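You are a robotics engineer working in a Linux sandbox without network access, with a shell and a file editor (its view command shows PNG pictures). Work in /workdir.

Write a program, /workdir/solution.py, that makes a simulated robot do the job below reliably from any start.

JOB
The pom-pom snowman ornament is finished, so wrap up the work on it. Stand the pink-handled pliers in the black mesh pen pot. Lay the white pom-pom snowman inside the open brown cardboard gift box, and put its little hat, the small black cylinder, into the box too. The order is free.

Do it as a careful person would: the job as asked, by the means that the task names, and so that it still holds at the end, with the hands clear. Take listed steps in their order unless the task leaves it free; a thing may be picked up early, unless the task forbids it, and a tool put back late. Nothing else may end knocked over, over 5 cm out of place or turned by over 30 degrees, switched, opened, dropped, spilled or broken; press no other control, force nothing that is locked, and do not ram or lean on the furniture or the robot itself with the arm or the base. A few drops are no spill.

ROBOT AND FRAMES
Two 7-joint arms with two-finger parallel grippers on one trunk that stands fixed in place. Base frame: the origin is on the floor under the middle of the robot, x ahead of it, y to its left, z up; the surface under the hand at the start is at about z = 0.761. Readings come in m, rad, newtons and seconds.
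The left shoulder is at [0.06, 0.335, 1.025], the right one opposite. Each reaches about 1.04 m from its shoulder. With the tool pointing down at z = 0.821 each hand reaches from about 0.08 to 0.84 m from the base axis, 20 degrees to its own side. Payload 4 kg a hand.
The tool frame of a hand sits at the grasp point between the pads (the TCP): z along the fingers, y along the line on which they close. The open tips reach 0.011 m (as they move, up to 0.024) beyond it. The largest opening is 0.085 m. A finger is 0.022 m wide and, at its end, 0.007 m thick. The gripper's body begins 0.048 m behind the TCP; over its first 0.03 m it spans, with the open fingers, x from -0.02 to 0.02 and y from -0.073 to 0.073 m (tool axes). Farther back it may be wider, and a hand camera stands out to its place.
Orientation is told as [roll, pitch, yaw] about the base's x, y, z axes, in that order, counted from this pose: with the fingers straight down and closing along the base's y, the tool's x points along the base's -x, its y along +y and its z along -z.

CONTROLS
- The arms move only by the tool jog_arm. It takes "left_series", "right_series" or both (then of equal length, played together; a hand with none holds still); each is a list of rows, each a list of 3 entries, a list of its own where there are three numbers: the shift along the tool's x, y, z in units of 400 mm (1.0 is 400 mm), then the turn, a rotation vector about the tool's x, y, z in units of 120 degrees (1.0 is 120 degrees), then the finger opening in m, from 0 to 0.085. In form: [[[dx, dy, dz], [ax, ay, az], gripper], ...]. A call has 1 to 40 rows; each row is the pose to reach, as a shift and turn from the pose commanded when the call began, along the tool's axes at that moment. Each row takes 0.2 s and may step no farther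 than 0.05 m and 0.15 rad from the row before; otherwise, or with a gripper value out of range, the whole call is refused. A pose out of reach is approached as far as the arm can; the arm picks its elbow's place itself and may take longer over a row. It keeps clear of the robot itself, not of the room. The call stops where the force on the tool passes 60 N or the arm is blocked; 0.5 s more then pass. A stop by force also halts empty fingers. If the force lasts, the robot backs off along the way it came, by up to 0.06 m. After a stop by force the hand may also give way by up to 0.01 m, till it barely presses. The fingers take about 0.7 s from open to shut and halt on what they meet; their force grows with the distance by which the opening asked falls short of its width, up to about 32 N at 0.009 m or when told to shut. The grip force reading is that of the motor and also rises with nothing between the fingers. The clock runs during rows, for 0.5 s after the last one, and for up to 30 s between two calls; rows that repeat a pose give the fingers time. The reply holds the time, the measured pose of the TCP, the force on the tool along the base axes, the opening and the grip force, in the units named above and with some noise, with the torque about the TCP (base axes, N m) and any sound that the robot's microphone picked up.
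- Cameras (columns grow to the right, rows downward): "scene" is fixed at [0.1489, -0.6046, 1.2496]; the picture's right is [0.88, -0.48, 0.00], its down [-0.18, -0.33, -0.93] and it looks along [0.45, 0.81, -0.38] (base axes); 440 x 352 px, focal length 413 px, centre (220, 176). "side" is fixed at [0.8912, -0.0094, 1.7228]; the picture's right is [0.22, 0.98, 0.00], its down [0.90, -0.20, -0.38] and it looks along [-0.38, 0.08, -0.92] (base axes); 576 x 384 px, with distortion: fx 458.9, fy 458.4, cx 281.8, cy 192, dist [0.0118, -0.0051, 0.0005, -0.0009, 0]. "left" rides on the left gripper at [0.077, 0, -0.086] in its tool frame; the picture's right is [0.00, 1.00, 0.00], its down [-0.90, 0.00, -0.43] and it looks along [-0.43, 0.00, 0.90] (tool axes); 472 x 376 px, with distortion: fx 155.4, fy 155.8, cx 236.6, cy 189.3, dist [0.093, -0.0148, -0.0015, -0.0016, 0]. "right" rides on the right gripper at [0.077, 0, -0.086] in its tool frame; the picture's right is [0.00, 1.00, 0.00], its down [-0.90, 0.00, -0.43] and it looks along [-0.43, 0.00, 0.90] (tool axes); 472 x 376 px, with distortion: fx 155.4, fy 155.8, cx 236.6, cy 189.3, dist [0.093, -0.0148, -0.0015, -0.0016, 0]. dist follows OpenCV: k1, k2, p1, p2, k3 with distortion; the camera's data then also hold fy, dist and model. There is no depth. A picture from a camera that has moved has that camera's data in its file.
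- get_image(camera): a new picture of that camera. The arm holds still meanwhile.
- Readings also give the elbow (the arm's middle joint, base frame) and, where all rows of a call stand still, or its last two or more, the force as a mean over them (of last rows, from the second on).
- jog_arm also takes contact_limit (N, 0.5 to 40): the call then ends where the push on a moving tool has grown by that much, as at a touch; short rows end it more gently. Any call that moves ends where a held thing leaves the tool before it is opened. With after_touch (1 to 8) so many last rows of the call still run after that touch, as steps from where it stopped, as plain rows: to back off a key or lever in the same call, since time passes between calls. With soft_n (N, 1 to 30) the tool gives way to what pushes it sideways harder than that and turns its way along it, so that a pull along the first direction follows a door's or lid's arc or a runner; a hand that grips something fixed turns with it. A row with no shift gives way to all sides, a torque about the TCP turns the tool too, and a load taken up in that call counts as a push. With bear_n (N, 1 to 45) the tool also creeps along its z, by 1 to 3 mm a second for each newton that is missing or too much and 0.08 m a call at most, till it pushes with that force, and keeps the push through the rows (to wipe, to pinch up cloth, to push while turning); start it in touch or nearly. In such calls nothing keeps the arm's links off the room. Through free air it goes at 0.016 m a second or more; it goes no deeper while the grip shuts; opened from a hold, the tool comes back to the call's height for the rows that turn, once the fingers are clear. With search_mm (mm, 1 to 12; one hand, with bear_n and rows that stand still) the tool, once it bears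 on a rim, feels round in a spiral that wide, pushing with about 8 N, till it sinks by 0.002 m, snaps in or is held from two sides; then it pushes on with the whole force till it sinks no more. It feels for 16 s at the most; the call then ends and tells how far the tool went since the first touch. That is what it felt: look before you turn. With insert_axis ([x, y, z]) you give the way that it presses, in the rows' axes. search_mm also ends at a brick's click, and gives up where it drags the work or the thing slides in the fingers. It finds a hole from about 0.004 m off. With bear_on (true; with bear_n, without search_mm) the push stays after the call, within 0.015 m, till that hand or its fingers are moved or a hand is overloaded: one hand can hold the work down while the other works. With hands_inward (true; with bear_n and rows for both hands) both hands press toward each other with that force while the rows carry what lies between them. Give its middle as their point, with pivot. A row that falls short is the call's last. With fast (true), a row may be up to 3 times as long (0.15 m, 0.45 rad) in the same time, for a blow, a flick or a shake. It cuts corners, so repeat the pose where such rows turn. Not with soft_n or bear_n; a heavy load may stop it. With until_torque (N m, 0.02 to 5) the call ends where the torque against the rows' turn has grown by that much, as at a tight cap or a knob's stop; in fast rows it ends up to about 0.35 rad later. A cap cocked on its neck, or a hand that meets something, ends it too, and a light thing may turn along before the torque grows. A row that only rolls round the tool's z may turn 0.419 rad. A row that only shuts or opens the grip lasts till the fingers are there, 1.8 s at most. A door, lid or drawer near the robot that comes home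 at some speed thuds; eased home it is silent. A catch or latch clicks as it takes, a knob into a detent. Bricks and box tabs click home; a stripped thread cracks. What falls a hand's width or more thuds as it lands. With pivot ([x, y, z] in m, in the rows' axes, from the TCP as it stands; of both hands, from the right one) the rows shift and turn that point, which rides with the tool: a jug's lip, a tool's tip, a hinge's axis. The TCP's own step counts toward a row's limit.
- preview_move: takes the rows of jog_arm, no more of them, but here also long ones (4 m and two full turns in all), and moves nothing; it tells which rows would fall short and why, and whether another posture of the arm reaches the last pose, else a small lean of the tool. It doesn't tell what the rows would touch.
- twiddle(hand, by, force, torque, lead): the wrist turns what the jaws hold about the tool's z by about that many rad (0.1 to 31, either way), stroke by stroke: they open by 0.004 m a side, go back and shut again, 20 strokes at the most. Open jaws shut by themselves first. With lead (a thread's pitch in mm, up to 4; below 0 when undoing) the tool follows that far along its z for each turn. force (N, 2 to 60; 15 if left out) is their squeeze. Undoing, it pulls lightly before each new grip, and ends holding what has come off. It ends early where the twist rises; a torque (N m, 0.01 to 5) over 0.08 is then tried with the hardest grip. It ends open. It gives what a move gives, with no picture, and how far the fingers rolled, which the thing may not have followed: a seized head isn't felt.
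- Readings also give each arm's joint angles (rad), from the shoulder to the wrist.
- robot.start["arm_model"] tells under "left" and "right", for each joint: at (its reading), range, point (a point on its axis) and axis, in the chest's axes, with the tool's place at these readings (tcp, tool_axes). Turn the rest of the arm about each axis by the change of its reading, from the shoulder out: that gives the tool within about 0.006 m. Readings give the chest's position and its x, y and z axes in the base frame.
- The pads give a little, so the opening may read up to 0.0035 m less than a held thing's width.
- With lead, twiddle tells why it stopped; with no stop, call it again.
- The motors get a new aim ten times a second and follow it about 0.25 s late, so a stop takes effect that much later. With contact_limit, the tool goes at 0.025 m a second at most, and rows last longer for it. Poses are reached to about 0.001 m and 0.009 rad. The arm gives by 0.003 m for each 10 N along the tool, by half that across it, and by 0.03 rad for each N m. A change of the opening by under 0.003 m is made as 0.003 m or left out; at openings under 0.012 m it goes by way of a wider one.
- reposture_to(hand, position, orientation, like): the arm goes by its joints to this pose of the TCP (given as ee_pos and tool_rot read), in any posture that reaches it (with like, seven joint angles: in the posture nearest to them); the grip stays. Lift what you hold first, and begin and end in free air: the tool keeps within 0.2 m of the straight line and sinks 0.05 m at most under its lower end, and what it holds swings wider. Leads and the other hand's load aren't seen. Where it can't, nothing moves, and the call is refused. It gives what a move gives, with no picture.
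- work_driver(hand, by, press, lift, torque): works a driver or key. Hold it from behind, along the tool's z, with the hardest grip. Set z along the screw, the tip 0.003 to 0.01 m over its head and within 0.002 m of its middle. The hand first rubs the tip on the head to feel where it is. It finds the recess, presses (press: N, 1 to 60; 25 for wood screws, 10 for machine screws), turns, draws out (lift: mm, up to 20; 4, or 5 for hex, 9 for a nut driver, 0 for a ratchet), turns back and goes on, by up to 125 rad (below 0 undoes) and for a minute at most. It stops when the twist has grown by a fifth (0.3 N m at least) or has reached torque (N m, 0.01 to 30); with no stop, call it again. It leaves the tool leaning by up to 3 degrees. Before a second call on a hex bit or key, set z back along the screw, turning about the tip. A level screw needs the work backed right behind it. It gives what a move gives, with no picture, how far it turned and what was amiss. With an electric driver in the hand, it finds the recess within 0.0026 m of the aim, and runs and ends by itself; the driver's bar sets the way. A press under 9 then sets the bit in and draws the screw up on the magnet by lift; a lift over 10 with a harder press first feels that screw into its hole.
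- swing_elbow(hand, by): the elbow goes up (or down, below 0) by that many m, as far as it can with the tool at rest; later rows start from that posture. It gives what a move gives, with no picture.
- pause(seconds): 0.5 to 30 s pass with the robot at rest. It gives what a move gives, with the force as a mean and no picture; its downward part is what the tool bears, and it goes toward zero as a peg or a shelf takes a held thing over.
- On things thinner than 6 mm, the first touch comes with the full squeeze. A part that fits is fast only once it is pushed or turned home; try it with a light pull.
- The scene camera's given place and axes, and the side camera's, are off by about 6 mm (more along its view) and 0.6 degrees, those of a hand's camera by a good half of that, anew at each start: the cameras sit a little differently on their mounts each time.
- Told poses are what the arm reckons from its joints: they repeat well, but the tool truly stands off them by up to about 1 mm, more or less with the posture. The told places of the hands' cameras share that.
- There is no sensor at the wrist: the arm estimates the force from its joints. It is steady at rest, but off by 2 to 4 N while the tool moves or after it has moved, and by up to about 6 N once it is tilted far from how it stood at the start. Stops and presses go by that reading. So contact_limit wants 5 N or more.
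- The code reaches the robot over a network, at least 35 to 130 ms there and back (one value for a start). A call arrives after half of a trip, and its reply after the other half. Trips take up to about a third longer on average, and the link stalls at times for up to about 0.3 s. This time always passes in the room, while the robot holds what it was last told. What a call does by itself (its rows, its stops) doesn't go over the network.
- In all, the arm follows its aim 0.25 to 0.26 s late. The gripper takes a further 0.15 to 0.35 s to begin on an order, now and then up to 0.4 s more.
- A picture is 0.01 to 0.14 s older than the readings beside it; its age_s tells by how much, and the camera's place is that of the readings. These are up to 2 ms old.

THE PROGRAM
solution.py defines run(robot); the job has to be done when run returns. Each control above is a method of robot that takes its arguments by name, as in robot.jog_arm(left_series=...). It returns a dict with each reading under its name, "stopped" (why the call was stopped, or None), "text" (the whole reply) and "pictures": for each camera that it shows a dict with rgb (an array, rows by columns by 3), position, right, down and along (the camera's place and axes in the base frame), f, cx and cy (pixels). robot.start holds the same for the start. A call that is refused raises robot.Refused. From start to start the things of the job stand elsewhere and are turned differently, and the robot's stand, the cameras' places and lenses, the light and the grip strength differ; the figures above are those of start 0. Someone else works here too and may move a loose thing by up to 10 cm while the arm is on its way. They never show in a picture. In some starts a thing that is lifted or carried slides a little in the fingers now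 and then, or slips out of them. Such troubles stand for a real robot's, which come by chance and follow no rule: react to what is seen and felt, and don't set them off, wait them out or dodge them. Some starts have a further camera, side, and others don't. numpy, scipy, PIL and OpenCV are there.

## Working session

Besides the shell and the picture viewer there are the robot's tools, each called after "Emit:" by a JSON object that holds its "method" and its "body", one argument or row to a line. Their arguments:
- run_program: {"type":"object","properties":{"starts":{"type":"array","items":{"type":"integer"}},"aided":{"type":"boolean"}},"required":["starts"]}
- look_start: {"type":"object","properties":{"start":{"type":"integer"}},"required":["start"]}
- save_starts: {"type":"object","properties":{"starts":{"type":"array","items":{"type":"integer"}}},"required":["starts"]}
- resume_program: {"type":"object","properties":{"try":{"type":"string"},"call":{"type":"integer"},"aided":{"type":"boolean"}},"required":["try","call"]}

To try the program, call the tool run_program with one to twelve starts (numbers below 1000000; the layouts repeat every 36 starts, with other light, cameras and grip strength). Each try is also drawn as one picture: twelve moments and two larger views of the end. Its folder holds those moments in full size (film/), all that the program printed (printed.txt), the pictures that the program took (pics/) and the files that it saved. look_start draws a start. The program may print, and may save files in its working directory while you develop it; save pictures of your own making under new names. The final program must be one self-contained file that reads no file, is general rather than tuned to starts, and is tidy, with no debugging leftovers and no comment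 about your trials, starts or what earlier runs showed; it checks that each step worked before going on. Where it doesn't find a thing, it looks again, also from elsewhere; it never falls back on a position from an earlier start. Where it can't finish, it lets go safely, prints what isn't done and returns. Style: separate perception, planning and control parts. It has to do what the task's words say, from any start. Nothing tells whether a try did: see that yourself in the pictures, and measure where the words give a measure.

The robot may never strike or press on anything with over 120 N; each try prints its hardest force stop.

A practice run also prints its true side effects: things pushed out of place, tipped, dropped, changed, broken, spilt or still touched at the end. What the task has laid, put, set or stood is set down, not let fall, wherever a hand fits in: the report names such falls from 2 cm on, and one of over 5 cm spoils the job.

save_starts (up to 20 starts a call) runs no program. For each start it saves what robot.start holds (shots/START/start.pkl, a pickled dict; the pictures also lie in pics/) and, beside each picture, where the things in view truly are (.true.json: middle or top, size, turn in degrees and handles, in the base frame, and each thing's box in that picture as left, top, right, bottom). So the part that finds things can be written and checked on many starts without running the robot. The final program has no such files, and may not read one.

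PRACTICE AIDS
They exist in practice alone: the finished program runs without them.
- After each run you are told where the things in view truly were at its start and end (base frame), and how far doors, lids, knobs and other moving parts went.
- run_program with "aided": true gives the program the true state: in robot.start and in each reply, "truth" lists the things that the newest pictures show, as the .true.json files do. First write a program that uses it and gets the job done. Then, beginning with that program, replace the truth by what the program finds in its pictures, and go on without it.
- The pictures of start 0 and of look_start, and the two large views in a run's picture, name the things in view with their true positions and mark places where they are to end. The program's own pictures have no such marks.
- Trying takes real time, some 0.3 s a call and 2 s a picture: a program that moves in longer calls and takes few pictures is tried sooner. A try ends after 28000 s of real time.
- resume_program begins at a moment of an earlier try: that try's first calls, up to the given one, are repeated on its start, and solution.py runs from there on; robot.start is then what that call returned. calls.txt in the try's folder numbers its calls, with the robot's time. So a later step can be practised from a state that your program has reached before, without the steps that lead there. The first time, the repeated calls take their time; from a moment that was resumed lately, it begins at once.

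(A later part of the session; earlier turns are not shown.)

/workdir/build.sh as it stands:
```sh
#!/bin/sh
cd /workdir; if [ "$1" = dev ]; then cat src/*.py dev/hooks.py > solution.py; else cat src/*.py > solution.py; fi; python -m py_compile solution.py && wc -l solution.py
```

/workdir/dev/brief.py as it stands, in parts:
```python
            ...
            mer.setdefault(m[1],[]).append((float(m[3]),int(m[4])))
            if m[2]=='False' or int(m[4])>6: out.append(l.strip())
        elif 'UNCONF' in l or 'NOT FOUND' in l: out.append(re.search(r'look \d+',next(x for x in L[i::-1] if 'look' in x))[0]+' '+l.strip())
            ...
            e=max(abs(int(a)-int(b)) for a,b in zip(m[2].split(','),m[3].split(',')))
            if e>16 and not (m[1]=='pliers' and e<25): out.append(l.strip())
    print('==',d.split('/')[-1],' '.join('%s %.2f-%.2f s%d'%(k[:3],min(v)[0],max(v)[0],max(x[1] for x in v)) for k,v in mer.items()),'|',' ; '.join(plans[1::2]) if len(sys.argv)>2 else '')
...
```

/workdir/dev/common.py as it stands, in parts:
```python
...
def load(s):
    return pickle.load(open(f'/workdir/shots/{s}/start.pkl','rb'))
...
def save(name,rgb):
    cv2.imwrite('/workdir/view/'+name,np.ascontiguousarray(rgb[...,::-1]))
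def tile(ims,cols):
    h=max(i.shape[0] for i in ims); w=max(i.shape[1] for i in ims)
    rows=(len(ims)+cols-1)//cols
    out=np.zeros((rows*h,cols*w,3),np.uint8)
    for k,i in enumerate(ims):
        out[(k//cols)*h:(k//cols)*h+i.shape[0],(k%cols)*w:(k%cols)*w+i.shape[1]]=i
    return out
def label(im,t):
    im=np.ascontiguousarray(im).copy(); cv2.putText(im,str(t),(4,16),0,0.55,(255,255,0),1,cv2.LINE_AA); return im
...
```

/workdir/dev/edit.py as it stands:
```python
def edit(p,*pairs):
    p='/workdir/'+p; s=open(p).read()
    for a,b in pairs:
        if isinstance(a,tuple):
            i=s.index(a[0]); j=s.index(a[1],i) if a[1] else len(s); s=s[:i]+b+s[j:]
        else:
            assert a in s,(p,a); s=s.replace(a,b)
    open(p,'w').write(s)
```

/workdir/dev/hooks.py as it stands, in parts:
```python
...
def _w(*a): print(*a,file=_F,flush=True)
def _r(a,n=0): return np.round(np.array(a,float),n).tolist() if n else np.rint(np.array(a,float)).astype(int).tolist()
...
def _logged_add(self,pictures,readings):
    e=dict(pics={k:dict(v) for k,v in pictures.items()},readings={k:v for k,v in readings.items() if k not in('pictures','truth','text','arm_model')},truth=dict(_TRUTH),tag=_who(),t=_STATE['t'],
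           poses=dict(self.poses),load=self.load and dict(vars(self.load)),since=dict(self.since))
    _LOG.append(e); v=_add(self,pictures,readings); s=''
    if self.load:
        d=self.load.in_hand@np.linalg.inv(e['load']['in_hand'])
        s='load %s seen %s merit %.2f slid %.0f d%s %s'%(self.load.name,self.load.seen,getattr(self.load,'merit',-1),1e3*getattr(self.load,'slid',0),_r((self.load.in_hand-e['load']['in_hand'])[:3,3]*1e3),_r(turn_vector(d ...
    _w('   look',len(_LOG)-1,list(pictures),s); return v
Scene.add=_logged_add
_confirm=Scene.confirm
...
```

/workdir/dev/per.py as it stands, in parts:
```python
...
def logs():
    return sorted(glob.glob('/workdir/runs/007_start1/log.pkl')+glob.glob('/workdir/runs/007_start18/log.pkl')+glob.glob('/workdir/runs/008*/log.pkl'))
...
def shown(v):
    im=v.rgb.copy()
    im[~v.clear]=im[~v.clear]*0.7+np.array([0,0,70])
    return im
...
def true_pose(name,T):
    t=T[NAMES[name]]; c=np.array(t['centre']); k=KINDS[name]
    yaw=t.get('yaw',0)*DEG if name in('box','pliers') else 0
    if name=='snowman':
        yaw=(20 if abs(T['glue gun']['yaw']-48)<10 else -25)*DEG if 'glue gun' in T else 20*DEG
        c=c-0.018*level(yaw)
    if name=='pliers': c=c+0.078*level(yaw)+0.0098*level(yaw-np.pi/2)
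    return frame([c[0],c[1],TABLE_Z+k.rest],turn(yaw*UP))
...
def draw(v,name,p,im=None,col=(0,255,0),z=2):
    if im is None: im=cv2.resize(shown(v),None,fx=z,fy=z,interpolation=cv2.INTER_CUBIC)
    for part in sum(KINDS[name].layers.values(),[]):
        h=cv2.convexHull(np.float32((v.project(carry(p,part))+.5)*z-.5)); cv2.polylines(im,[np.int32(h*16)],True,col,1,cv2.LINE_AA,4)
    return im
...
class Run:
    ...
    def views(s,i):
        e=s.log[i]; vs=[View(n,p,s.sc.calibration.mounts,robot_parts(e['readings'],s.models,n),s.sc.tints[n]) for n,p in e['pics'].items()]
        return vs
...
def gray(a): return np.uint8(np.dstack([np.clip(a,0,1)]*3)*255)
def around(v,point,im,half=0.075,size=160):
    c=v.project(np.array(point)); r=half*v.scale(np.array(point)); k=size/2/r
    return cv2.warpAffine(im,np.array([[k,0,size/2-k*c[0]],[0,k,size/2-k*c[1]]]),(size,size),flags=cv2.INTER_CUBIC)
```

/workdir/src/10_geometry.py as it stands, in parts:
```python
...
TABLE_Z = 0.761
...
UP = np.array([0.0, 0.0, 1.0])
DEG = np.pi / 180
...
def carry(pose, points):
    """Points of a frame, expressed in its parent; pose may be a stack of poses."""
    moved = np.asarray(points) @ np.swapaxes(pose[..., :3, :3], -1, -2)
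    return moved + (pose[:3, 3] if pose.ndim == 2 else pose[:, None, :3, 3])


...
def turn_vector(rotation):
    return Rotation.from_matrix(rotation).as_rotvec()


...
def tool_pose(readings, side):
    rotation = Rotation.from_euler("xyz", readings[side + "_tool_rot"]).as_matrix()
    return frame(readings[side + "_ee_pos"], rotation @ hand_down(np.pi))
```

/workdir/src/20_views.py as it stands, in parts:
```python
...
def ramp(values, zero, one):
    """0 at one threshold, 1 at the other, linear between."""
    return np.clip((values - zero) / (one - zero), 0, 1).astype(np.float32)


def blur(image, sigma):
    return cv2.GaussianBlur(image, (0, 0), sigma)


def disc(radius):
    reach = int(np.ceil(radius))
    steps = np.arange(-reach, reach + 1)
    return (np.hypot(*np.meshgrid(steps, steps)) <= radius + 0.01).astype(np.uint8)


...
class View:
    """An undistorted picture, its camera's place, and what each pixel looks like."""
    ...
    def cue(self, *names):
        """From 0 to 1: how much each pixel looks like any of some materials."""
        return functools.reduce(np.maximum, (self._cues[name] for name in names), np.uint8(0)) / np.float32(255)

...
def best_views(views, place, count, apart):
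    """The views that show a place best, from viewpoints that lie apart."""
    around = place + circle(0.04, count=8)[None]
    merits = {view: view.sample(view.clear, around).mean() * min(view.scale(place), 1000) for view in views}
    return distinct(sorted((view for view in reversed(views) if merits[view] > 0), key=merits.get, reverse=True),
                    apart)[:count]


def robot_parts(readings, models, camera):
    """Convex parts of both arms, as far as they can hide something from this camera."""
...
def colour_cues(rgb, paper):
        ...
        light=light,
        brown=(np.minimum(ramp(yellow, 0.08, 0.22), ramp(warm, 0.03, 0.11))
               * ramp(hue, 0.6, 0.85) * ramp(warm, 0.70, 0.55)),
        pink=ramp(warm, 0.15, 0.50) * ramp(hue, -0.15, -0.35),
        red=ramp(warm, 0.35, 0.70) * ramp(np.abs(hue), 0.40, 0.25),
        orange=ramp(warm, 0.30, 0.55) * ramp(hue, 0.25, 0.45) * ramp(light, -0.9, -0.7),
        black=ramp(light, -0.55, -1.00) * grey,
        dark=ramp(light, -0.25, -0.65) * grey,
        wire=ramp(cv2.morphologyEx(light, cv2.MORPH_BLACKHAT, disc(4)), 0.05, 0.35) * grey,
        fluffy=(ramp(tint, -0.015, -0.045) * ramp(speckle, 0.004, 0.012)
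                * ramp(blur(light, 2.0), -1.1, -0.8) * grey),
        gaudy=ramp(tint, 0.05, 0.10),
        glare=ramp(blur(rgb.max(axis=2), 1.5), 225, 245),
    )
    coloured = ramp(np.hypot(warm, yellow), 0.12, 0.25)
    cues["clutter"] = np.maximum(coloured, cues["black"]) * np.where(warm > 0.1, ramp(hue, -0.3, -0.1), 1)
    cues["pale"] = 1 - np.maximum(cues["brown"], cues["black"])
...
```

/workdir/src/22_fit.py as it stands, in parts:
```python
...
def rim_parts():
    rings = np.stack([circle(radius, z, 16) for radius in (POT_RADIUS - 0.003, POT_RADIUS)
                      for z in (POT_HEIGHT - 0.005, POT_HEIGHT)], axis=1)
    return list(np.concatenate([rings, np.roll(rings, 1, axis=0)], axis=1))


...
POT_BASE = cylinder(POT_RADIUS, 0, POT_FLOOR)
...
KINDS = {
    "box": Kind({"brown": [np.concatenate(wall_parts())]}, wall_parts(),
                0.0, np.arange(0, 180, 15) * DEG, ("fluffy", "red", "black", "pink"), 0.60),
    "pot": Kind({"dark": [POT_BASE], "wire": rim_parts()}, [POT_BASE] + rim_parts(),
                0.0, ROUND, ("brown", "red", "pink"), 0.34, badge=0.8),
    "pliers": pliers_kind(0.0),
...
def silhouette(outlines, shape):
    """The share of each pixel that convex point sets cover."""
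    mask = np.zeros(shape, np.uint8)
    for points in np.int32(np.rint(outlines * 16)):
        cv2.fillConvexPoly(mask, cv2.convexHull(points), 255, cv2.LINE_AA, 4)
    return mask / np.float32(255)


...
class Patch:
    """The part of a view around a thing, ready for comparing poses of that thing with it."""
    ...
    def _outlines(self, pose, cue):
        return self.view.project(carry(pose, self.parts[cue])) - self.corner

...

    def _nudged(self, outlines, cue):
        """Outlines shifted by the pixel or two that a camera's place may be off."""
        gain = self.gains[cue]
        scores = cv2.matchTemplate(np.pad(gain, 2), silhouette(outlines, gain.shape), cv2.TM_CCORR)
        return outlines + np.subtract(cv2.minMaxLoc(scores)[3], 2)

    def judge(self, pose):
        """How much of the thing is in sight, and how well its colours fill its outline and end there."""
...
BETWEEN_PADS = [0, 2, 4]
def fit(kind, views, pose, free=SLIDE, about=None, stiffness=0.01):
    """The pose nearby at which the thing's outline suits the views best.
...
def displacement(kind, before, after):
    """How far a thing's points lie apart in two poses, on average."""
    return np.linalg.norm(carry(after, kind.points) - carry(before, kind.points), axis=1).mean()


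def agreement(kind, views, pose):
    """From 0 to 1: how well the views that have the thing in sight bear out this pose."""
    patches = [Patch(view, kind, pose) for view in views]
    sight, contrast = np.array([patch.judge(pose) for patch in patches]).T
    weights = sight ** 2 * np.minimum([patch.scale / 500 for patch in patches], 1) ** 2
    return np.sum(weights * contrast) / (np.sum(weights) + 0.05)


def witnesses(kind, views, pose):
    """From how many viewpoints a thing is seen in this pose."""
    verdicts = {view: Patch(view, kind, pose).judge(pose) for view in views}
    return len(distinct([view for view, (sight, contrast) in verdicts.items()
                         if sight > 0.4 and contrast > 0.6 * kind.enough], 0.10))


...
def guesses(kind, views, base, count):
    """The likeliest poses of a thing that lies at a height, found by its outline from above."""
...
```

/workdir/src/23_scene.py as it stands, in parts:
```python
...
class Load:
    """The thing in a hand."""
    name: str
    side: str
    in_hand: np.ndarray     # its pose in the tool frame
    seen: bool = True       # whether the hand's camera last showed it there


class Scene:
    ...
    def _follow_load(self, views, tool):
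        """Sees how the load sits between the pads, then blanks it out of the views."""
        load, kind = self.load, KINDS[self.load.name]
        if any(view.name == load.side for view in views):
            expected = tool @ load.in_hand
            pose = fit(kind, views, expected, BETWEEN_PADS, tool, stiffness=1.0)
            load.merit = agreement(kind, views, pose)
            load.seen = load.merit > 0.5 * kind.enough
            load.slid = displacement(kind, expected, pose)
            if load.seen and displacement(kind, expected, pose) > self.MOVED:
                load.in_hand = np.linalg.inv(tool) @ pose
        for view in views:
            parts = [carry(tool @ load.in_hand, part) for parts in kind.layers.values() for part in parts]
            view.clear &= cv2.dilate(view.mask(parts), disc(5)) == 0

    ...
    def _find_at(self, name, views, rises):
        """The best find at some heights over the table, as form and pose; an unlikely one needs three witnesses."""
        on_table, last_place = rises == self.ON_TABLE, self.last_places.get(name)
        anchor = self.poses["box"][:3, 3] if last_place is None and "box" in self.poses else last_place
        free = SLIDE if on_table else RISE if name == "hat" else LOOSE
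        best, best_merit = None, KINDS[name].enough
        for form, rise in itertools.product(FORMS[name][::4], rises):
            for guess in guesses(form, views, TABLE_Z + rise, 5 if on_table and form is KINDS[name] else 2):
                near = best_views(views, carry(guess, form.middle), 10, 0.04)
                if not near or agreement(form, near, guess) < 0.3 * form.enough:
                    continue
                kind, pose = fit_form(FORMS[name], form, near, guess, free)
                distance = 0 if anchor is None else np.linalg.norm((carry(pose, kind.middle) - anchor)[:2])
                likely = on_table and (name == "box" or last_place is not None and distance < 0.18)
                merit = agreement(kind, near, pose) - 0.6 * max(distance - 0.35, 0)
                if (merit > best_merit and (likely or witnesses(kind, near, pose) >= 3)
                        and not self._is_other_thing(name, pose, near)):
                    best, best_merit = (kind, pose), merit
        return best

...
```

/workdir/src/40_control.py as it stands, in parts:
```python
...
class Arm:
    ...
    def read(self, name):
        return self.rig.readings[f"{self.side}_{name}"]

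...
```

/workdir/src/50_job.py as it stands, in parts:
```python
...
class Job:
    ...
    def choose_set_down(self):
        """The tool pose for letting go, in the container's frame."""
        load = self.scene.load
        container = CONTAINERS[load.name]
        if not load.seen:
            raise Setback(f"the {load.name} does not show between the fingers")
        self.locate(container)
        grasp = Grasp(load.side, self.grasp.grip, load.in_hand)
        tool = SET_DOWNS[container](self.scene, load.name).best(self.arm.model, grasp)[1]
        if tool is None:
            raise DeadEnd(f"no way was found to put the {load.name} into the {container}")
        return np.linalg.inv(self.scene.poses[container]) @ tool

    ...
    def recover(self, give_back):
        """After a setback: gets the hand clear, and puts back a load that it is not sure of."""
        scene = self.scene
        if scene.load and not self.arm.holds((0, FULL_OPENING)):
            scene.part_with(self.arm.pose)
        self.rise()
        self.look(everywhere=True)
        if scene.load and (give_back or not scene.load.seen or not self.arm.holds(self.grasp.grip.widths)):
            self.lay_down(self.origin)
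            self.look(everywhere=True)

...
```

```bash
cd /workdir && sed -i 's/int(m\[4\])>6/int(m[4])>12/; s/and e<25/and e<28/' dev/brief.py && python dev/brief.py 014 | sed 's/; the commanded pose is now the measured one//' | cut -c1-200
```

```text
== 014_start2 hat 0.32-0.89 s3 sno 0.49-0.61 s5 pli 0.72-0.79 s3 | 
    look 8 UNCONFIRMED hat sight 1.00 agree 0.00 shift 36
== 014_start3 hat 0.19-0.57 s6 sno 0.26-0.52 s9 pli 0.66-0.76 s4 | 
    look 11 ['right'] load hat seen False merit 0.19 slid 5 d[0,0,0] [0,0,0]
== 014_start4 hat 0.31-0.88 s4 sno 0.16-0.57 s8 pli 0.66-0.76 s3 | 
    57 pick/rise r 6  [463,-85,913] [0,-16,-105] F [1,0,2] w 0.0123 0.0 stopped in row 6 (right hand): the held thing left the tool heard: thud
    look 10 UNCONFIRMED hat sight 1.00 agree 0.84 shift 8
    look 32 ['right'] load snowman seen False merit 0.16 slid 8 d[0,0,0] [0,0,0]
== 014_start6 hat 0.54-0.89 s3 sno 0.23-0.59 s5 pli 0.62-0.74 s7 | 
== 014_start7 hat 0.22-0.88 s8 sno 0.30-0.60 s11 pli 0.62-0.73 s8 | 
    look 4 search pot 12 views NOT FOUND true [814,272,810]
    look 4 search pot 12 views NOT FOUND true [814,272,810]
    look 8 UNCONFIRMED hat sight 0.79 agree 0.22 shift 52
    look 8 search hat 1 views NOT FOUND true [443,-297,772]
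    look 14 ['right'] load hat seen False merit 0.23 slid 7 d[0,0,0] [0,0,0]
    look 15 ['right','scene','side'] load hat seen False merit 0.22 slid 8 d[0,0,0] [0,0,0]
    look 21 ['right'] load hat seen False merit 0.23 slid 7 d[0,0,0] [0,0,0]
== 014_start8 hat 0.34-0.87 s5 sno 0.22-0.53 s15 pli 0.65-0.76 s3 | 
    look 25 ['right'] load snowman seen True merit 0.22 slid 15 d[-10,0,4] [0,-12,0]
    138 pick/rise l 6  [590,31,900] [0,0,173] F [1,-1,-1] w 0.0364 0.1 stopped in row 6 (left hand): the held thing left the tool heard: thud
== 014_start10 hat 0.65-0.89 s3 sno 0.13-0.49 s9 pli 0.70-0.75 s1 | 
    look 20 ['right'] load snowman seen False merit 0.16 slid 6 d[0,0,0] [0,0,0]
    look 26 ['right'] load snowman seen False merit 0.13 slid 1 d[0,0,0] [0,0,0]
== 014_start33 hat 0.58-0.83 s5 sno 0.48-0.64 s7 pli 0.50-0.62 s5 | 
    123 pick/rise r 7  [836,-77,906] [0,28,-137] F [0,-1,-2] w 0.0361 0.1 stopped in row 7 (right hand): the held thing left the tool 
    look 31 search pliers 3 views NOT FOUND true [912,-86,766]
    look 35 UNCONFIRMED pot sight 1.00 agree 0.13 shift 4
    look 35 search pot 1 views NOT FOUND true [993,-129,810]
    look 37 search pot 3 views NOT FOUND true [993,-129,810]
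    look 38 search pot 6 views NOT FOUND true [993,-129,810]
```

```bash
cd /workdir && cat > dev/t6.py <<'E'
exec(open('/workdir/dev/per.py').read())
top=[];bot=[]
for run,i in (('3',11),('7',14),('7',21),('10',20),('4',31)):
    R=Run('014_start'+run); e=R.log[i]; l=e['load']; v=R.views(i)[0]; p=tool_pose(e['readings'],l['side'])@l['in_hand']; n=l['name']; c=carry(p,KINDS[n].middle)
    h=0.035 if n=='hat' else 0.07
    top.append(label(around(v,c,draw(v,n,p,z=1,im=shown(v)),h),'%s/%d %.2f %.2f'%(run,i,*Patch(v,KINDS[n],p).judge(p)))); bot.append(around(v,c,gray(v.cue(next(iter(KINDS[n].layers)))),h))
ims=[np.vstack(x) for x in zip(top,bot)]
for run,idx in (('7',range(5)),('33',(35,36,37))):
    R=Run('014_start'+run); T=R.log[-1]['truth']; p=true_pose('pot',T); c=p[:3,3]+0.05*UP
    for v in best_views(sum((R.views(i) for i in idx),[]),c,6 if run=='7' else 5,0.0):
        ims.append(np.vstack([label(around(v,c,shown(v),0.085),'%s %s %.2f %.2f'%(run,v.name[:2],*Patch(v,KINDS['pot'],p).judge(p))),around(v,c,draw(v,'pot',p,z=1,col=(0,0,255),im=np.uint8(255*np.dstack([v.cue('wire'),v.cue('dark'),0*v.clear]))),0.085)]))
save('a.png',tile(ims,8))
E
python dev/t6.py
```

```text
(no output)
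```

View /workdir/view/a.png

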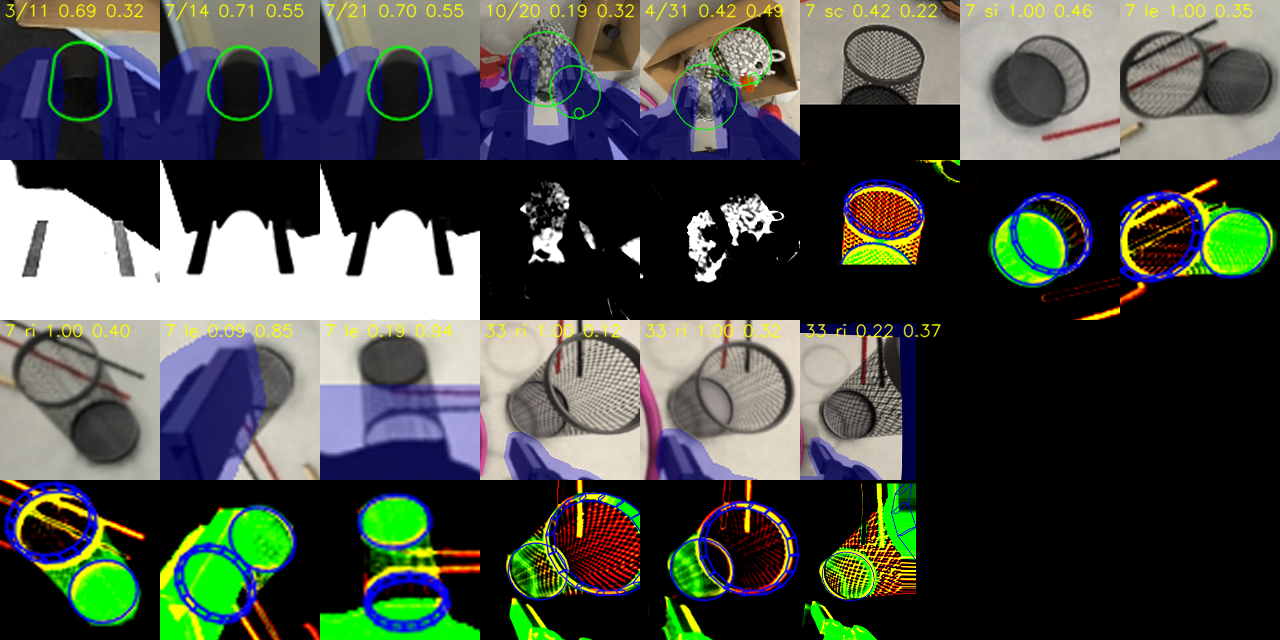

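```bash
cd /workdir && cat > dev/t7.py <<'E'
exec(open('/workdir/dev/per.py').read())
from multiprocessing import Pool
_cc=colour_cues
def colour_cues(rgb,paper):
    c=_cc(rgb,paper); l=c['light']; logs=blur(np.log((rgb+6)/(paper+6)),0.7); grey=ramp(np.hypot(logs[...,0]-logs[...,1],logs[...,1]-logs[...,2]),0.40,0.22)
    c['w7']=ramp(cv2.morphologyEx(l,cv2.MORPH_BLACKHAT,disc(7)),0.05,0.35)*grey
    c['w7b']=ramp(blur(cv2.morphologyEx(l,cv2.MORPH_BLACKHAT,disc(7)),0.8),0.12,0.45)*grey
    c['d2']=ramp(blur(l,1.2),-0.15,-0.50)*grey
    return c
K=KINDS['pot']; V={'now':K,'w7':replace(K,layers={'dark':[POT_BASE],'w7':rim_parts()}),'w7b':replace(K,layers={'dark':[POT_BASE],'w7b':rim_parts()}),'d2w7b':replace(K,layers={'d2':[POT_BASE],'w7b':rim_parts()})}
def one(n):
    R=Run(n); p=true_pose('pot',R.log[-1]['truth']); k=next(i for i,e in enumerate(R.log) if 'pick' in e['tag'])
    looks=[R.views(i) for i in range(len(R.log[:48]))]; sv=sum(looks[:k],[]); out=[]
    for name,K in V.items():
        near=best_views(sv,carry(p,K.middle),10,0.04); q=fit(K,near,p); a=agreement(K,near,q); f=0
        for g in guesses(K,sv,TABLE_Z,4):
            if np.linalg.norm((g-p)[:2,3])>0.04:
                nr=best_views(sv,carry(g,K.middle),10,0.04); r=fit(K,nr,g)
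                if np.linalg.norm((r-p)[:2,3])>0.03: f=max(f,agreement(K,nr,r))
        m=min([agreement(K,vs,q) for vs in looks[k:] if max(pa.judge(q)[0]*(pa.scale>250) for pa in (Patch(v,K,q) for v in vs))>0.45] or [9])
        out.append([a,f,m,1e3*np.linalg.norm((q-p)[:2,3])])
    return out
runs=[d.split('/')[-2] for d in sorted(glob.glob('/workdir/runs/01[14]*/log.pkl')+glob.glob('/workdir/runs/010_start1[34]/log.pkl')) if '011_start33' not in d]
r=np.array(Pool(2).map(one,runs)); np.set_printoptions(precision=2)
for i,n in enumerate(V): print(n,'true',np.sort(r[:,i,0])[:5],'false',np.sort(r[:,i,1])[-3:],'confirm',np.sort(r[:,i,2])[:5],'err %.1f %.1f'%(r[:,i,3].mean(),r[:,i,3].max()))
E
time python dev/t7.py
```

```text
now true [0.46 0.47 0.47 0.49 0.5 ] false [0.34 0.37 0.4 ] confirm [0.14 0.23 0.24 0.32 0.34] err 2.5 5.3
w7 true [0.42 0.44 0.46 0.47 0.47] false [0.35 0.38 0.42] confirm [0.24 0.24 0.26 0.31 0.32] err 2.4 5.6
w7b true [0.45 0.46 0.47 0.48 0.49] false [0.34 0.37 0.38] confirm [0.25 0.27 0.27 0.28 0.28] err 2.4 5.0
d2w7b true [0.29 0.33 0.33 0.36 0.36] false [0.38 0.38 0.39] confirm [0.16 0.18 0.19 0.22 0.23] err 2.5 5.8
real	0m49.272s
user	1m31.750s
sys	0m0.839s
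```

```bash
cd /workdir && python - <<'E'
import sys; sys.path.insert(0,'dev')
from edit import edit
edit('src/20_views.py',("wire=ramp(cv2.morphologyEx(light, cv2.MORPH_BLACKHAT, disc(4)), 0.05, 0.35) * grey","wire=ramp(blur(cv2.morphologyEx(light, cv2.MORPH_BLACKHAT, disc(7)), 0.8), 0.12, 0.45) * grey"))
edit('src/22_fit.py',("    def _nudged(self",'''    def belies(self, pose):
        """Whether a good part of the thing's place is in sight and shows little of its main colour."""
        cue = next(iter(self.parts))
        inside = silhouette(self._outlines(pose, cue), self.clear.shape)
        return np.vdot(inside, self.cons[cue] - 3 * self.pros[cue]) > 0.2 * inside.sum()

    def _nudged(self'''))
edit('src/23_scene.py',
("    seen: bool = True       # whether the hand's camera last showed it there\n","    astray: bool = False    # whether the hand's camera last showed that it is not there\n"),
(("        if any(view.name == load.side for view in views):","        for view in views:\n            parts"),
'''        for view in (view for view in views if view.name == load.side):
            expected = tool @ load.in_hand
            pose = fit(kind, views, expected, BETWEEN_PADS, tool, stiffness=1.0)
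            load.astray = Patch(view, kind, pose).belies(pose)
            if displacement(kind, expected, pose) > self.MOVED and agreement(kind, views, pose) > kind.enough:
                load.in_hand = np.linalg.inv(tool) @ pose
'''))
edit('src/50_job.py',("if not load.seen:","if load.astray:"),("not scene.load.seen or","scene.load.astray or"))
edit('dev/hooks.py',(("        s='load %s","\n    _w('   look'"),"""        k=KINDS[self.load.name]; vs=[View(n,p,self.calibration.mounts,robot_parts(readings,self.models,n),list(self.tints[n])) for n,p in pictures.items() if n==self.load.side]
        P=tool_pose(readings,self.load.side); s='load %s seen %s merit %.2f slid %.0f d%s %s'%(self.load.name,not self.load.astray,agreement(k,vs,P@self.load.in_hand),1e3*displacement(k,self.load.in_hand,e['load']['in_hand']),_r((self.load.in_hand-e['load']['in_hand'])[:3,3]*1e3),_r(turn_vector(d[:3,:3])/DEG))"""))
E
cat > dev/t6.py <<'E'
exec(open('/workdir/dev/per.py').read())
R=Run('014_start7',5); sc=R.sc; K=KINDS['pot']; print(true_pose('pot',R.log[-1]['truth'])[:3,3]*1e3)
for g in guesses(K,sc.views,TABLE_Z,9):
    nr=best_views(sc.views,carry(g,K.middle),10,0.04); r=fit(K,nr,g); print(g[:2,3]*1e3,r[:2,3]*1e3,'%.2f %.2f'%(agreement(K,nr,g),agreement(K,nr,r)),witnesses(K,nr,r))
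for n in sorted(glob.glob('/workdir/runs/014*')):
    R=Run(n.split('/')[-1]); o={}
    for i,e in enumerate(R.log):
        if l:=e['load']:
            v=R.views(i)[0]; p=tool_pose(e['readings'],l['side'])@l['in_hand']; k=KINDS[l['name']]; pa=Patch(v,k,p); c=next(iter(pa.parts)); ins=silhouette(pa._outlines(p,c),pa.clear.shape)
            o.setdefault(l['name'],[]).append(np.vdot(ins,pa.cons[c]-3*pa.pros[c])/ins.sum())
    print(n[-8:],{k:round(float(max(v)),2) for k,v in o.items()})
E
python dev/t6.py
```

```text
[814. 272. 761.]
[816. 271.] [814.1 267.3] 0.35 0.45 3
[1059. -383.] [1019.5 -390.7] 0.14 0.07 0
[522. 199.] [521.3 198.4] 0.09 0.09 0
[585. 328.] [585.7 330.8] 0.15 0.16 3
[348. 838.] [338.2 840.9] 0.09 0.00 0
[696.  25.] [708.1 -39.2] 0.18 0.25 0
[474. 646.] [477.1 648.4] 0.09 0.09 1Traceback (most recent call last):
  File "/workdir/dev/t6.py", line 4, in <module>
    nr=best_views(sc.views,carry(g,K.middle),10,0.04); r=fit(K,nr,g); print(g[:2,3]*1e3,r[:2,3]*1e3,'%.2f %.2f'%(agreement(K,nr,g),agreement(K,nr,r)),witnesses(K,nr,r))
                                                                                                                 ~~~~~~~~~^^^^^^^^
  File "/workdir/src/22_fit.py", line 210, in agreement
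    sight, contrast = np.array([patch.judge(pose) for patch in patches]).T
    ^^^^^^^^^^^^^^^
ValueError: not enough values to unpack (expected 2, got 0)
```

```bash
cd /workdir && python - <<'E'
import sys; sys.path.insert(0,'dev')
from edit import edit
edit('src/22_fit.py',("np.array([patch.judge(pose) for patch in patches]).T","np.reshape([patch.judge(pose) for patch in patches], (-1, 2)).T"))
edit('src/23_scene.py',("an unlikely one needs three witnesses","an unlikely one needs more witnesses"),
("""                likely = on_table and (name == "box" or last_place is not None and distance < 0.18)
""","""                likely = name == "box" or last_place is not None and distance < 0.18
"""),
("(likely or witnesses(kind, near, pose) >= 3)","witnesses(kind, near, pose) >= (3 if not on_table else 1 if likely else 2)"))
E
sed -i '2,4d' dev/t6.py; python dev/t6.py; ./build.sh dev
```

```text
_start10 {'hat': -0.84, 'snowman': -0.14, 'pliers': -1.25}
4_start2 {'hat': -0.41, 'snowman': -0.84, 'pliers': -1.61}
4_start3 {'hat': -0.58, 'snowman': -0.28, 'pliers': -1.33}
_start33 {'hat': -0.88, 'snowman': -0.67, 'pliers': -1.62}
4_start4 {'hat': -0.26, 'snowman': -0.08, 'pliers': -1.45}
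4_start6 {'hat': -0.98, 'snowman': -0.29, 'pliers': -1.04}
4_start7 {'hat': -1.07, 'snowman': -0.42, 'pliers': -1.0}
4_start8 {'hat': -1.44, 'snowman': -0.09, 'pliers': -1.46}
1838 solution.py
```

Emit:
{"method": "run_program", "body": {
  "starts": [9,11,12,15,16,17,19,20,21,22,23,25],
  "aided": true
}}

```text
start 9: the program ran to its end; ended at 657 s after 426 calls; force stops 0; side effects: snowman is still touched; picture: runs/015_start9/film.png
truly, at the start (base frame, m): cutting pliers middle [0.567, 0.106, 0.766], turned 130.0 degrees; pen pot middle [0.868, 0.011, 0.81], turned 138.0 degrees; pom-pom snowman middle [0.536, -0.151, 0.784]; gift box top [0.684, -0.117, 0.765], turned -42.0 degrees; toy hat crown middle [0.346, -0.026, 0.772], turned -63.0 degrees; gift box middle [0.684, -0.117, 0.796], turned -42.0 degrees; glue gun middle [0.494, -0.222, 0.81], turned 3.0 degrees; glue gun trigger middle [0.479, -0.223, 0.791], turned to -0.0 degrees (shut 0.0, open 16.0); drip tile middle [0.572, -0.23, 0.763], turned -87.0 degrees; pliers handle middle [0.582, 0.121, 0.766], turned to -0.0 degrees (shut 0.0, open 38.0); checked ribbon middle [0.674, 0.17, 0.766], its own corners [[0.687, 0.194, 0.763], [0.615, 0.156, 0.761], [0.616, 0.155, 0.77], [0.687, 0.194, 0.772]], 36% lying open; ribbon spool middle [0.682, 0.167, 0.767], turned -69.0 degrees; yarn ball middle [0.808, -0.212, 0.806], turned -115.0 degrees; pipe cleaner middle [0.691, 0.017, 0.763]; yarn end middle [0.786, -0.152, 0.776]; pipe cleaner middle [0.731, 0.125, 0.763]
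truly, at the end (base frame, m): cutting pliers middle [0.873, 0.009, 0.843], turned 176.0 degrees; pen pot middle [0.88, 0.012, 0.81], turned 137.0 degrees; pom-pom snowman middle [0.397, -0.502, 1.307]; gift box top [0.684, -0.117, 0.765], turned -42.0 degrees; toy hat crown middle [0.706, -0.11, 0.776], turned -74.0 degrees; gift box middle [0.684, -0.117, 0.796], turned -42.0 degrees; yarn ball middle [0.808, -0.212, 0.806], turned -115.0 degrees; yarn end middle [0.786, -0.152, 0.776]; pliers handle middle [0.893, 0.006, 0.836], turned to 0.0 degrees (shut 0.0, open 38.0); pipe cleaner middle [0.691, 0.017, 0.763]; drip tile middle [0.572, -0.23, 0.763], turned -87.0 degrees; pipe cleaner middle [0.731, 0.125, 0.763]; glue gun middle [0.494, -0.222, 0.81], turned 3.0 degrees; glue gun trigger middle [0.479, -0.223, 0.791], turned to -0.0 degrees (shut 0.0, open 16.0); ribbon spool middle [0.682, 0.167, 0.767], turned -69.0 degrees; grey second winding arch middle [0.778, 0.196, 0.769], turned to 0.0 degrees (shut 0.0, open 120.0)
truly, parts that move: glue gun trigger turns from 0 (shut) to 16 (open) degrees: -0 at the start, -0 to -0 on the way, -0 at the end; pliers handle turns from 0 (shut) to 38 (open) degrees: -0 at the start, -0 to -0 on the way, 0 at the end; grey second winding arch turns from 0 (shut) to 120 (open) degrees: 0 at the start, 0 to 0 on the way, 0 at the end; grey first winding arch turns from 0 (shut) to 120 (open) degrees: -0 at the start, -0 to -0 on the way, 0 at the end; brown second winding arch turns from 0 (shut) to 120 (open) degrees: -0 at the start, -0 to -0 on the way, -0 at the end; wire stand turns from 0 (shut) to 100 (open) degrees: -0 at the start, -0 to -0 on the way, -0 at the end; heat switch slides from 0 (shut) to 5 (open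) mm: -0 at the start, -0 to -0 on the way, -0 at the end; brown first winding arch turns from 0 (shut) to 120 (open) degrees: 0 at the start, 0 to 0 on the way, 0 at the end
Setback with the snowman: the snowman is no longer where it was.
Setback with the snowman: the fingers no longer hold the snowman as they did.
Setback with the snowman: the snowman is no longer where it was.
Setback with the snowman: the snowman is no longer where it was.
Setback with the snowman: the snowman is no longer where it was.
Setback with the snowman: the snowman is no longer where it was.
Setback with the snowman: the snowman is no longer where it was.
Setback with the snowman: the snowman is no longer where it was.
Setback with the snowman: the snowman is no longer where it was.
Setback with the pliers: the pot is no longer where it was.
Setback with the pliers: the pot is no longer where it was.
Setback with the pliers: the pot is no longer where it was.
Setback with the pliers: the left hand did not get through (stopped in row 7 (left hand): the held thing left the tool; the commanded pose is now the measured one).
Done: the hat into the box.
Not done: the snowman into the box.
Done: the pliers into the pot.
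t 656 looks 126 cpu 237

start 11: the program ran to its end; ended at 151 s after 113 calls; force stops 0; side effects: none; picture: runs/015_start11/film.png
truly, at the start (base frame, m): cutting pliers middle [0.53, -0.006, 0.766], turned 41.0 degrees; pen pot middle [0.787, 0.225, 0.81], turned 64.0 degrees; pom-pom snowman middle [0.685, -0.178, 0.784]; gift box top [0.74, -0.06, 0.765], turned 0.0 degrees; toy hat crown middle [0.461, -0.258, 0.772], turned 123.0 degrees; gift box middle [0.74, -0.06, 0.796], turned 0.0 degrees; checked ribbon middle [0.557, 0.147, 0.766], its own corners [[0.548, 0.173, 0.763], [0.525, 0.095, 0.761], [0.526, 0.095, 0.77], [0.548, 0.173, 0.772]], 36% lying open; ribbon spool middle [0.564, 0.15, 0.767], turned -24.0 degrees; glue gun middle [0.706, -0.258, 0.81], turned 48.0 degrees; glue gun trigger middle [0.696, -0.269, 0.791], turned to -0.0 degrees (shut 0.0, open 16.0); grey second winding arch middle [0.613, 0.237, 0.769], turned to 0.0 degrees (shut 0.0, open 120.0); pom-pom maker middle [0.619, 0.25, 0.771], turned -15.0 degrees; pipe cleaner middle [0.629, 0.155, 0.763]; grey first winding arch middle [0.624, 0.262, 0.769], turned to -0.0 degrees (shut 0.0, open 120.0); pliers handle middle [0.546, -0.022, 0.766], turned to -0.0 degrees (shut 0.0, open 38.0); brown second winding arch middle [0.626, 0.293, 0.769], turned to -0.0 degrees (shut 0.0, open 120.0)
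truly, at the end (base frame, m): cutting pliers middle [0.804, 0.212, 0.843], turned 179.0 degrees; pen pot middle [0.787, 0.225, 0.81], turned 64.0 degrees; pom-pom snowman middle [0.748, -0.061, 0.789]; gift box top [0.74, -0.06, 0.765], turned 0.0 degrees; toy hat crown middle [0.761, -0.036, 0.776], turned -29.0 degrees; gift box middle [0.74, -0.06, 0.796], turned 0.0 degrees; pliers handle middle [0.807, 0.234, 0.841], turned to 0.0 degrees (shut 0.0, open 38.0); brown first winding arch middle [0.658, 0.3, 0.769], turned to 0.0 degrees (shut 0.0, open 120.0); pom-pom maker middle [0.619, 0.25, 0.771], turned -15.0 degrees; grey first winding arch middle [0.624, 0.262, 0.769], turned to -0.0 degrees (shut 0.0, open 120.0); pom-pom maker middle [0.642, 0.297, 0.771], turned -70.0 degrees; grey second winding arch middle [0.613, 0.237, 0.769], turned to 0.0 degrees (shut 0.0, open 120.0); brown second winding arch middle [0.626, 0.293, 0.769], turned to -0.0 degrees (shut 0.0, open 120.0); pipe cleaner middle [0.629, 0.155, 0.763]; ribbon spool middle [0.564, 0.15, 0.767], turned -24.0 degrees; checked ribbon middle [0.557, 0.147, 0.766], its own corners [[0.548, 0.173, 0.763], [0.525, 0.095, 0.761], [0.526, 0.095, 0.77], [0.548, 0.173, 0.772]], 36% lying open
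truly, parts that move: glue gun trigger turns from 0 (shut) to 16 (open) degrees: -0 at the start, -0 to -0 on the way, -0 at the end; grey second winding arch turns from 0 (shut) to 120 (open) degrees: 0 at the start, 0 to 0 on the way, 0 at the end; grey first winding arch turns from 0 (shut) to 120 (open) degrees: -0 at the start, -0 to -0 on the way, -0 at the end; pliers handle turns from 0 (shut) to 38 (open) degrees: -0 at the start, -0 to -0 on the way, 0 at the end; brown second winding arch turns from 0 (shut) to 120 (open) degrees: -0 at the start, -0 to -0 on the way, -0 at the end; brown first winding arch turns from 0 (shut) to 120 (open) degrees: 0 at the start, 0 to 0 on the way, 0 at the end; heat switch slides from 0 (shut) to 5 (open) mm: -0 at the start, -0 to -0 on the way, -0 at the end; wire stand turns from 0 (shut) to 100 (open) degrees: -0 at the start, -0 to -0 on the way, -0 at the end
Done: the hat into the box.
Done: the snowman into the box.
Done: the pliers into the pot.
t 151 looks 38 cpu 34

start 12: the program ran to its end; ended at 157 s after 113 calls; force stops 0; side effects: none; picture: runs/015_start12/film.png
truly, at the start (base frame, m): cutting pliers middle [0.625, 0.25, 0.766], turned 46.0 degrees; pen pot middle [0.897, -0.019, 0.81], turned -139.0 degrees; pom-pom snowman middle [0.536, -0.151, 0.784]; gift box top [0.656, -0.136, 0.765], turned 122.0 degrees; toy hat crown middle [0.493, -0.043, 0.772], turned -158.0 degrees; gift box middle [0.656, -0.136, 0.796], turned 122.0 degrees; glue gun middle [0.494, -0.222, 0.81], turned 3.0 degrees; glue gun trigger middle [0.479, -0.223, 0.791], turned to -0.0 degrees (shut 0.0, open 16.0); wire stand middle [0.529, -0.221, 0.767], turned to -0.0 degrees (shut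 0.0, open 100.0); pliers handle middle [0.641, 0.236, 0.766], turned to -0.0 degrees (shut 0.0, open 38.0); drip tile middle [0.572, -0.23, 0.763], turned -87.0 degrees; checked ribbon middle [0.674, 0.17, 0.766], its own corners [[0.687, 0.194, 0.763], [0.615, 0.156, 0.761], [0.616, 0.155, 0.77], [0.687, 0.194, 0.772]], 36% lying open; ribbon spool middle [0.682, 0.167, 0.767], turned -69.0 degrees; pipe cleaner middle [0.691, 0.017, 0.763]; pipe cleaner middle [0.731, 0.125, 0.763]
truly, at the end (base frame, m): cutting pliers middle [0.886, -0.021, 0.834], turned -37.0 degrees; pen pot middle [0.897, -0.019, 0.81], turned -139.0 degrees; pom-pom snowman middle [0.651, -0.143, 0.79]; gift box top [0.656, -0.136, 0.765], turned 122.0 degrees; toy hat crown middle [0.672, -0.11, 0.776], turned -124.0 degrees; gift box middle [0.656, -0.136, 0.796], turned 122.0 degrees; pliers handle middle [0.9, -0.005, 0.833], turned to -0.0 degrees (shut 0.0, open 38.0); pipe cleaner middle [0.691, 0.017, 0.763]; pipe cleaner middle [0.731, 0.125, 0.763]; yarn end middle [0.786, -0.152, 0.776]; grey second winding arch middle [0.778, 0.194, 0.769], turned to 0.0 degrees (shut 0.0, open 120.0); pom-pom maker middle [0.791, 0.199, 0.771], turned -60.0 degrees; grey first winding arch middle [0.803, 0.204, 0.769], turned to -0.0 degrees (shut 0.0, open 120.0); ribbon spool middle [0.682, 0.167, 0.767], turned -69.0 degrees; brown first winding arch middle [0.854, 0.207, 0.769], turned to 0.0 degrees (shut 0.0, open 120.0); pom-pom maker middle [0.84, 0.216, 0.771], turned -115.0 degrees
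truly, parts that move: glue gun trigger turns from 0 (shut) to 16 (open) degrees: -0 at the start, -0 to -0 on the way, -0 at the end; wire stand turns from 0 (shut) to 100 (open) degrees: -0 at the start, -0 to -0 on the way, -0 at the end; pliers handle turns from 0 (shut) to 38 (open) degrees: -0 at the start, -0 to -0 on the way, -0 at the end; grey second winding arch turns from 0 (shut) to 120 (open) degrees: 0 at the start, 0 to 0 on the way, 0 at the end; grey first winding arch turns from 0 (shut) to 120 (open) degrees: -0 at the start, -0 to -0 on the way, -0 at the end; brown second winding arch turns from 0 (shut) to 120 (open) degrees: -0 at the start, -0 to -0 on the way, -0 at the end; heat switch slides from 0 (shut) to 5 (open) mm: -0 at the start, -0 to -0 on the way, -0 at the end; brown first winding arch turns from 0 (shut) to 120 (open) degrees: 0 at the start, 0 to 0 on the way, 0 at the end
Done: the hat into the box.
Done: the snowman into the box.
Done: the pliers into the pot.
t 157 looks 38 cpu 44

start 15: the program ran to its end; ended at 159 s after 113 calls; force stops 0; side effects: none; picture: runs/015_start15/film.png
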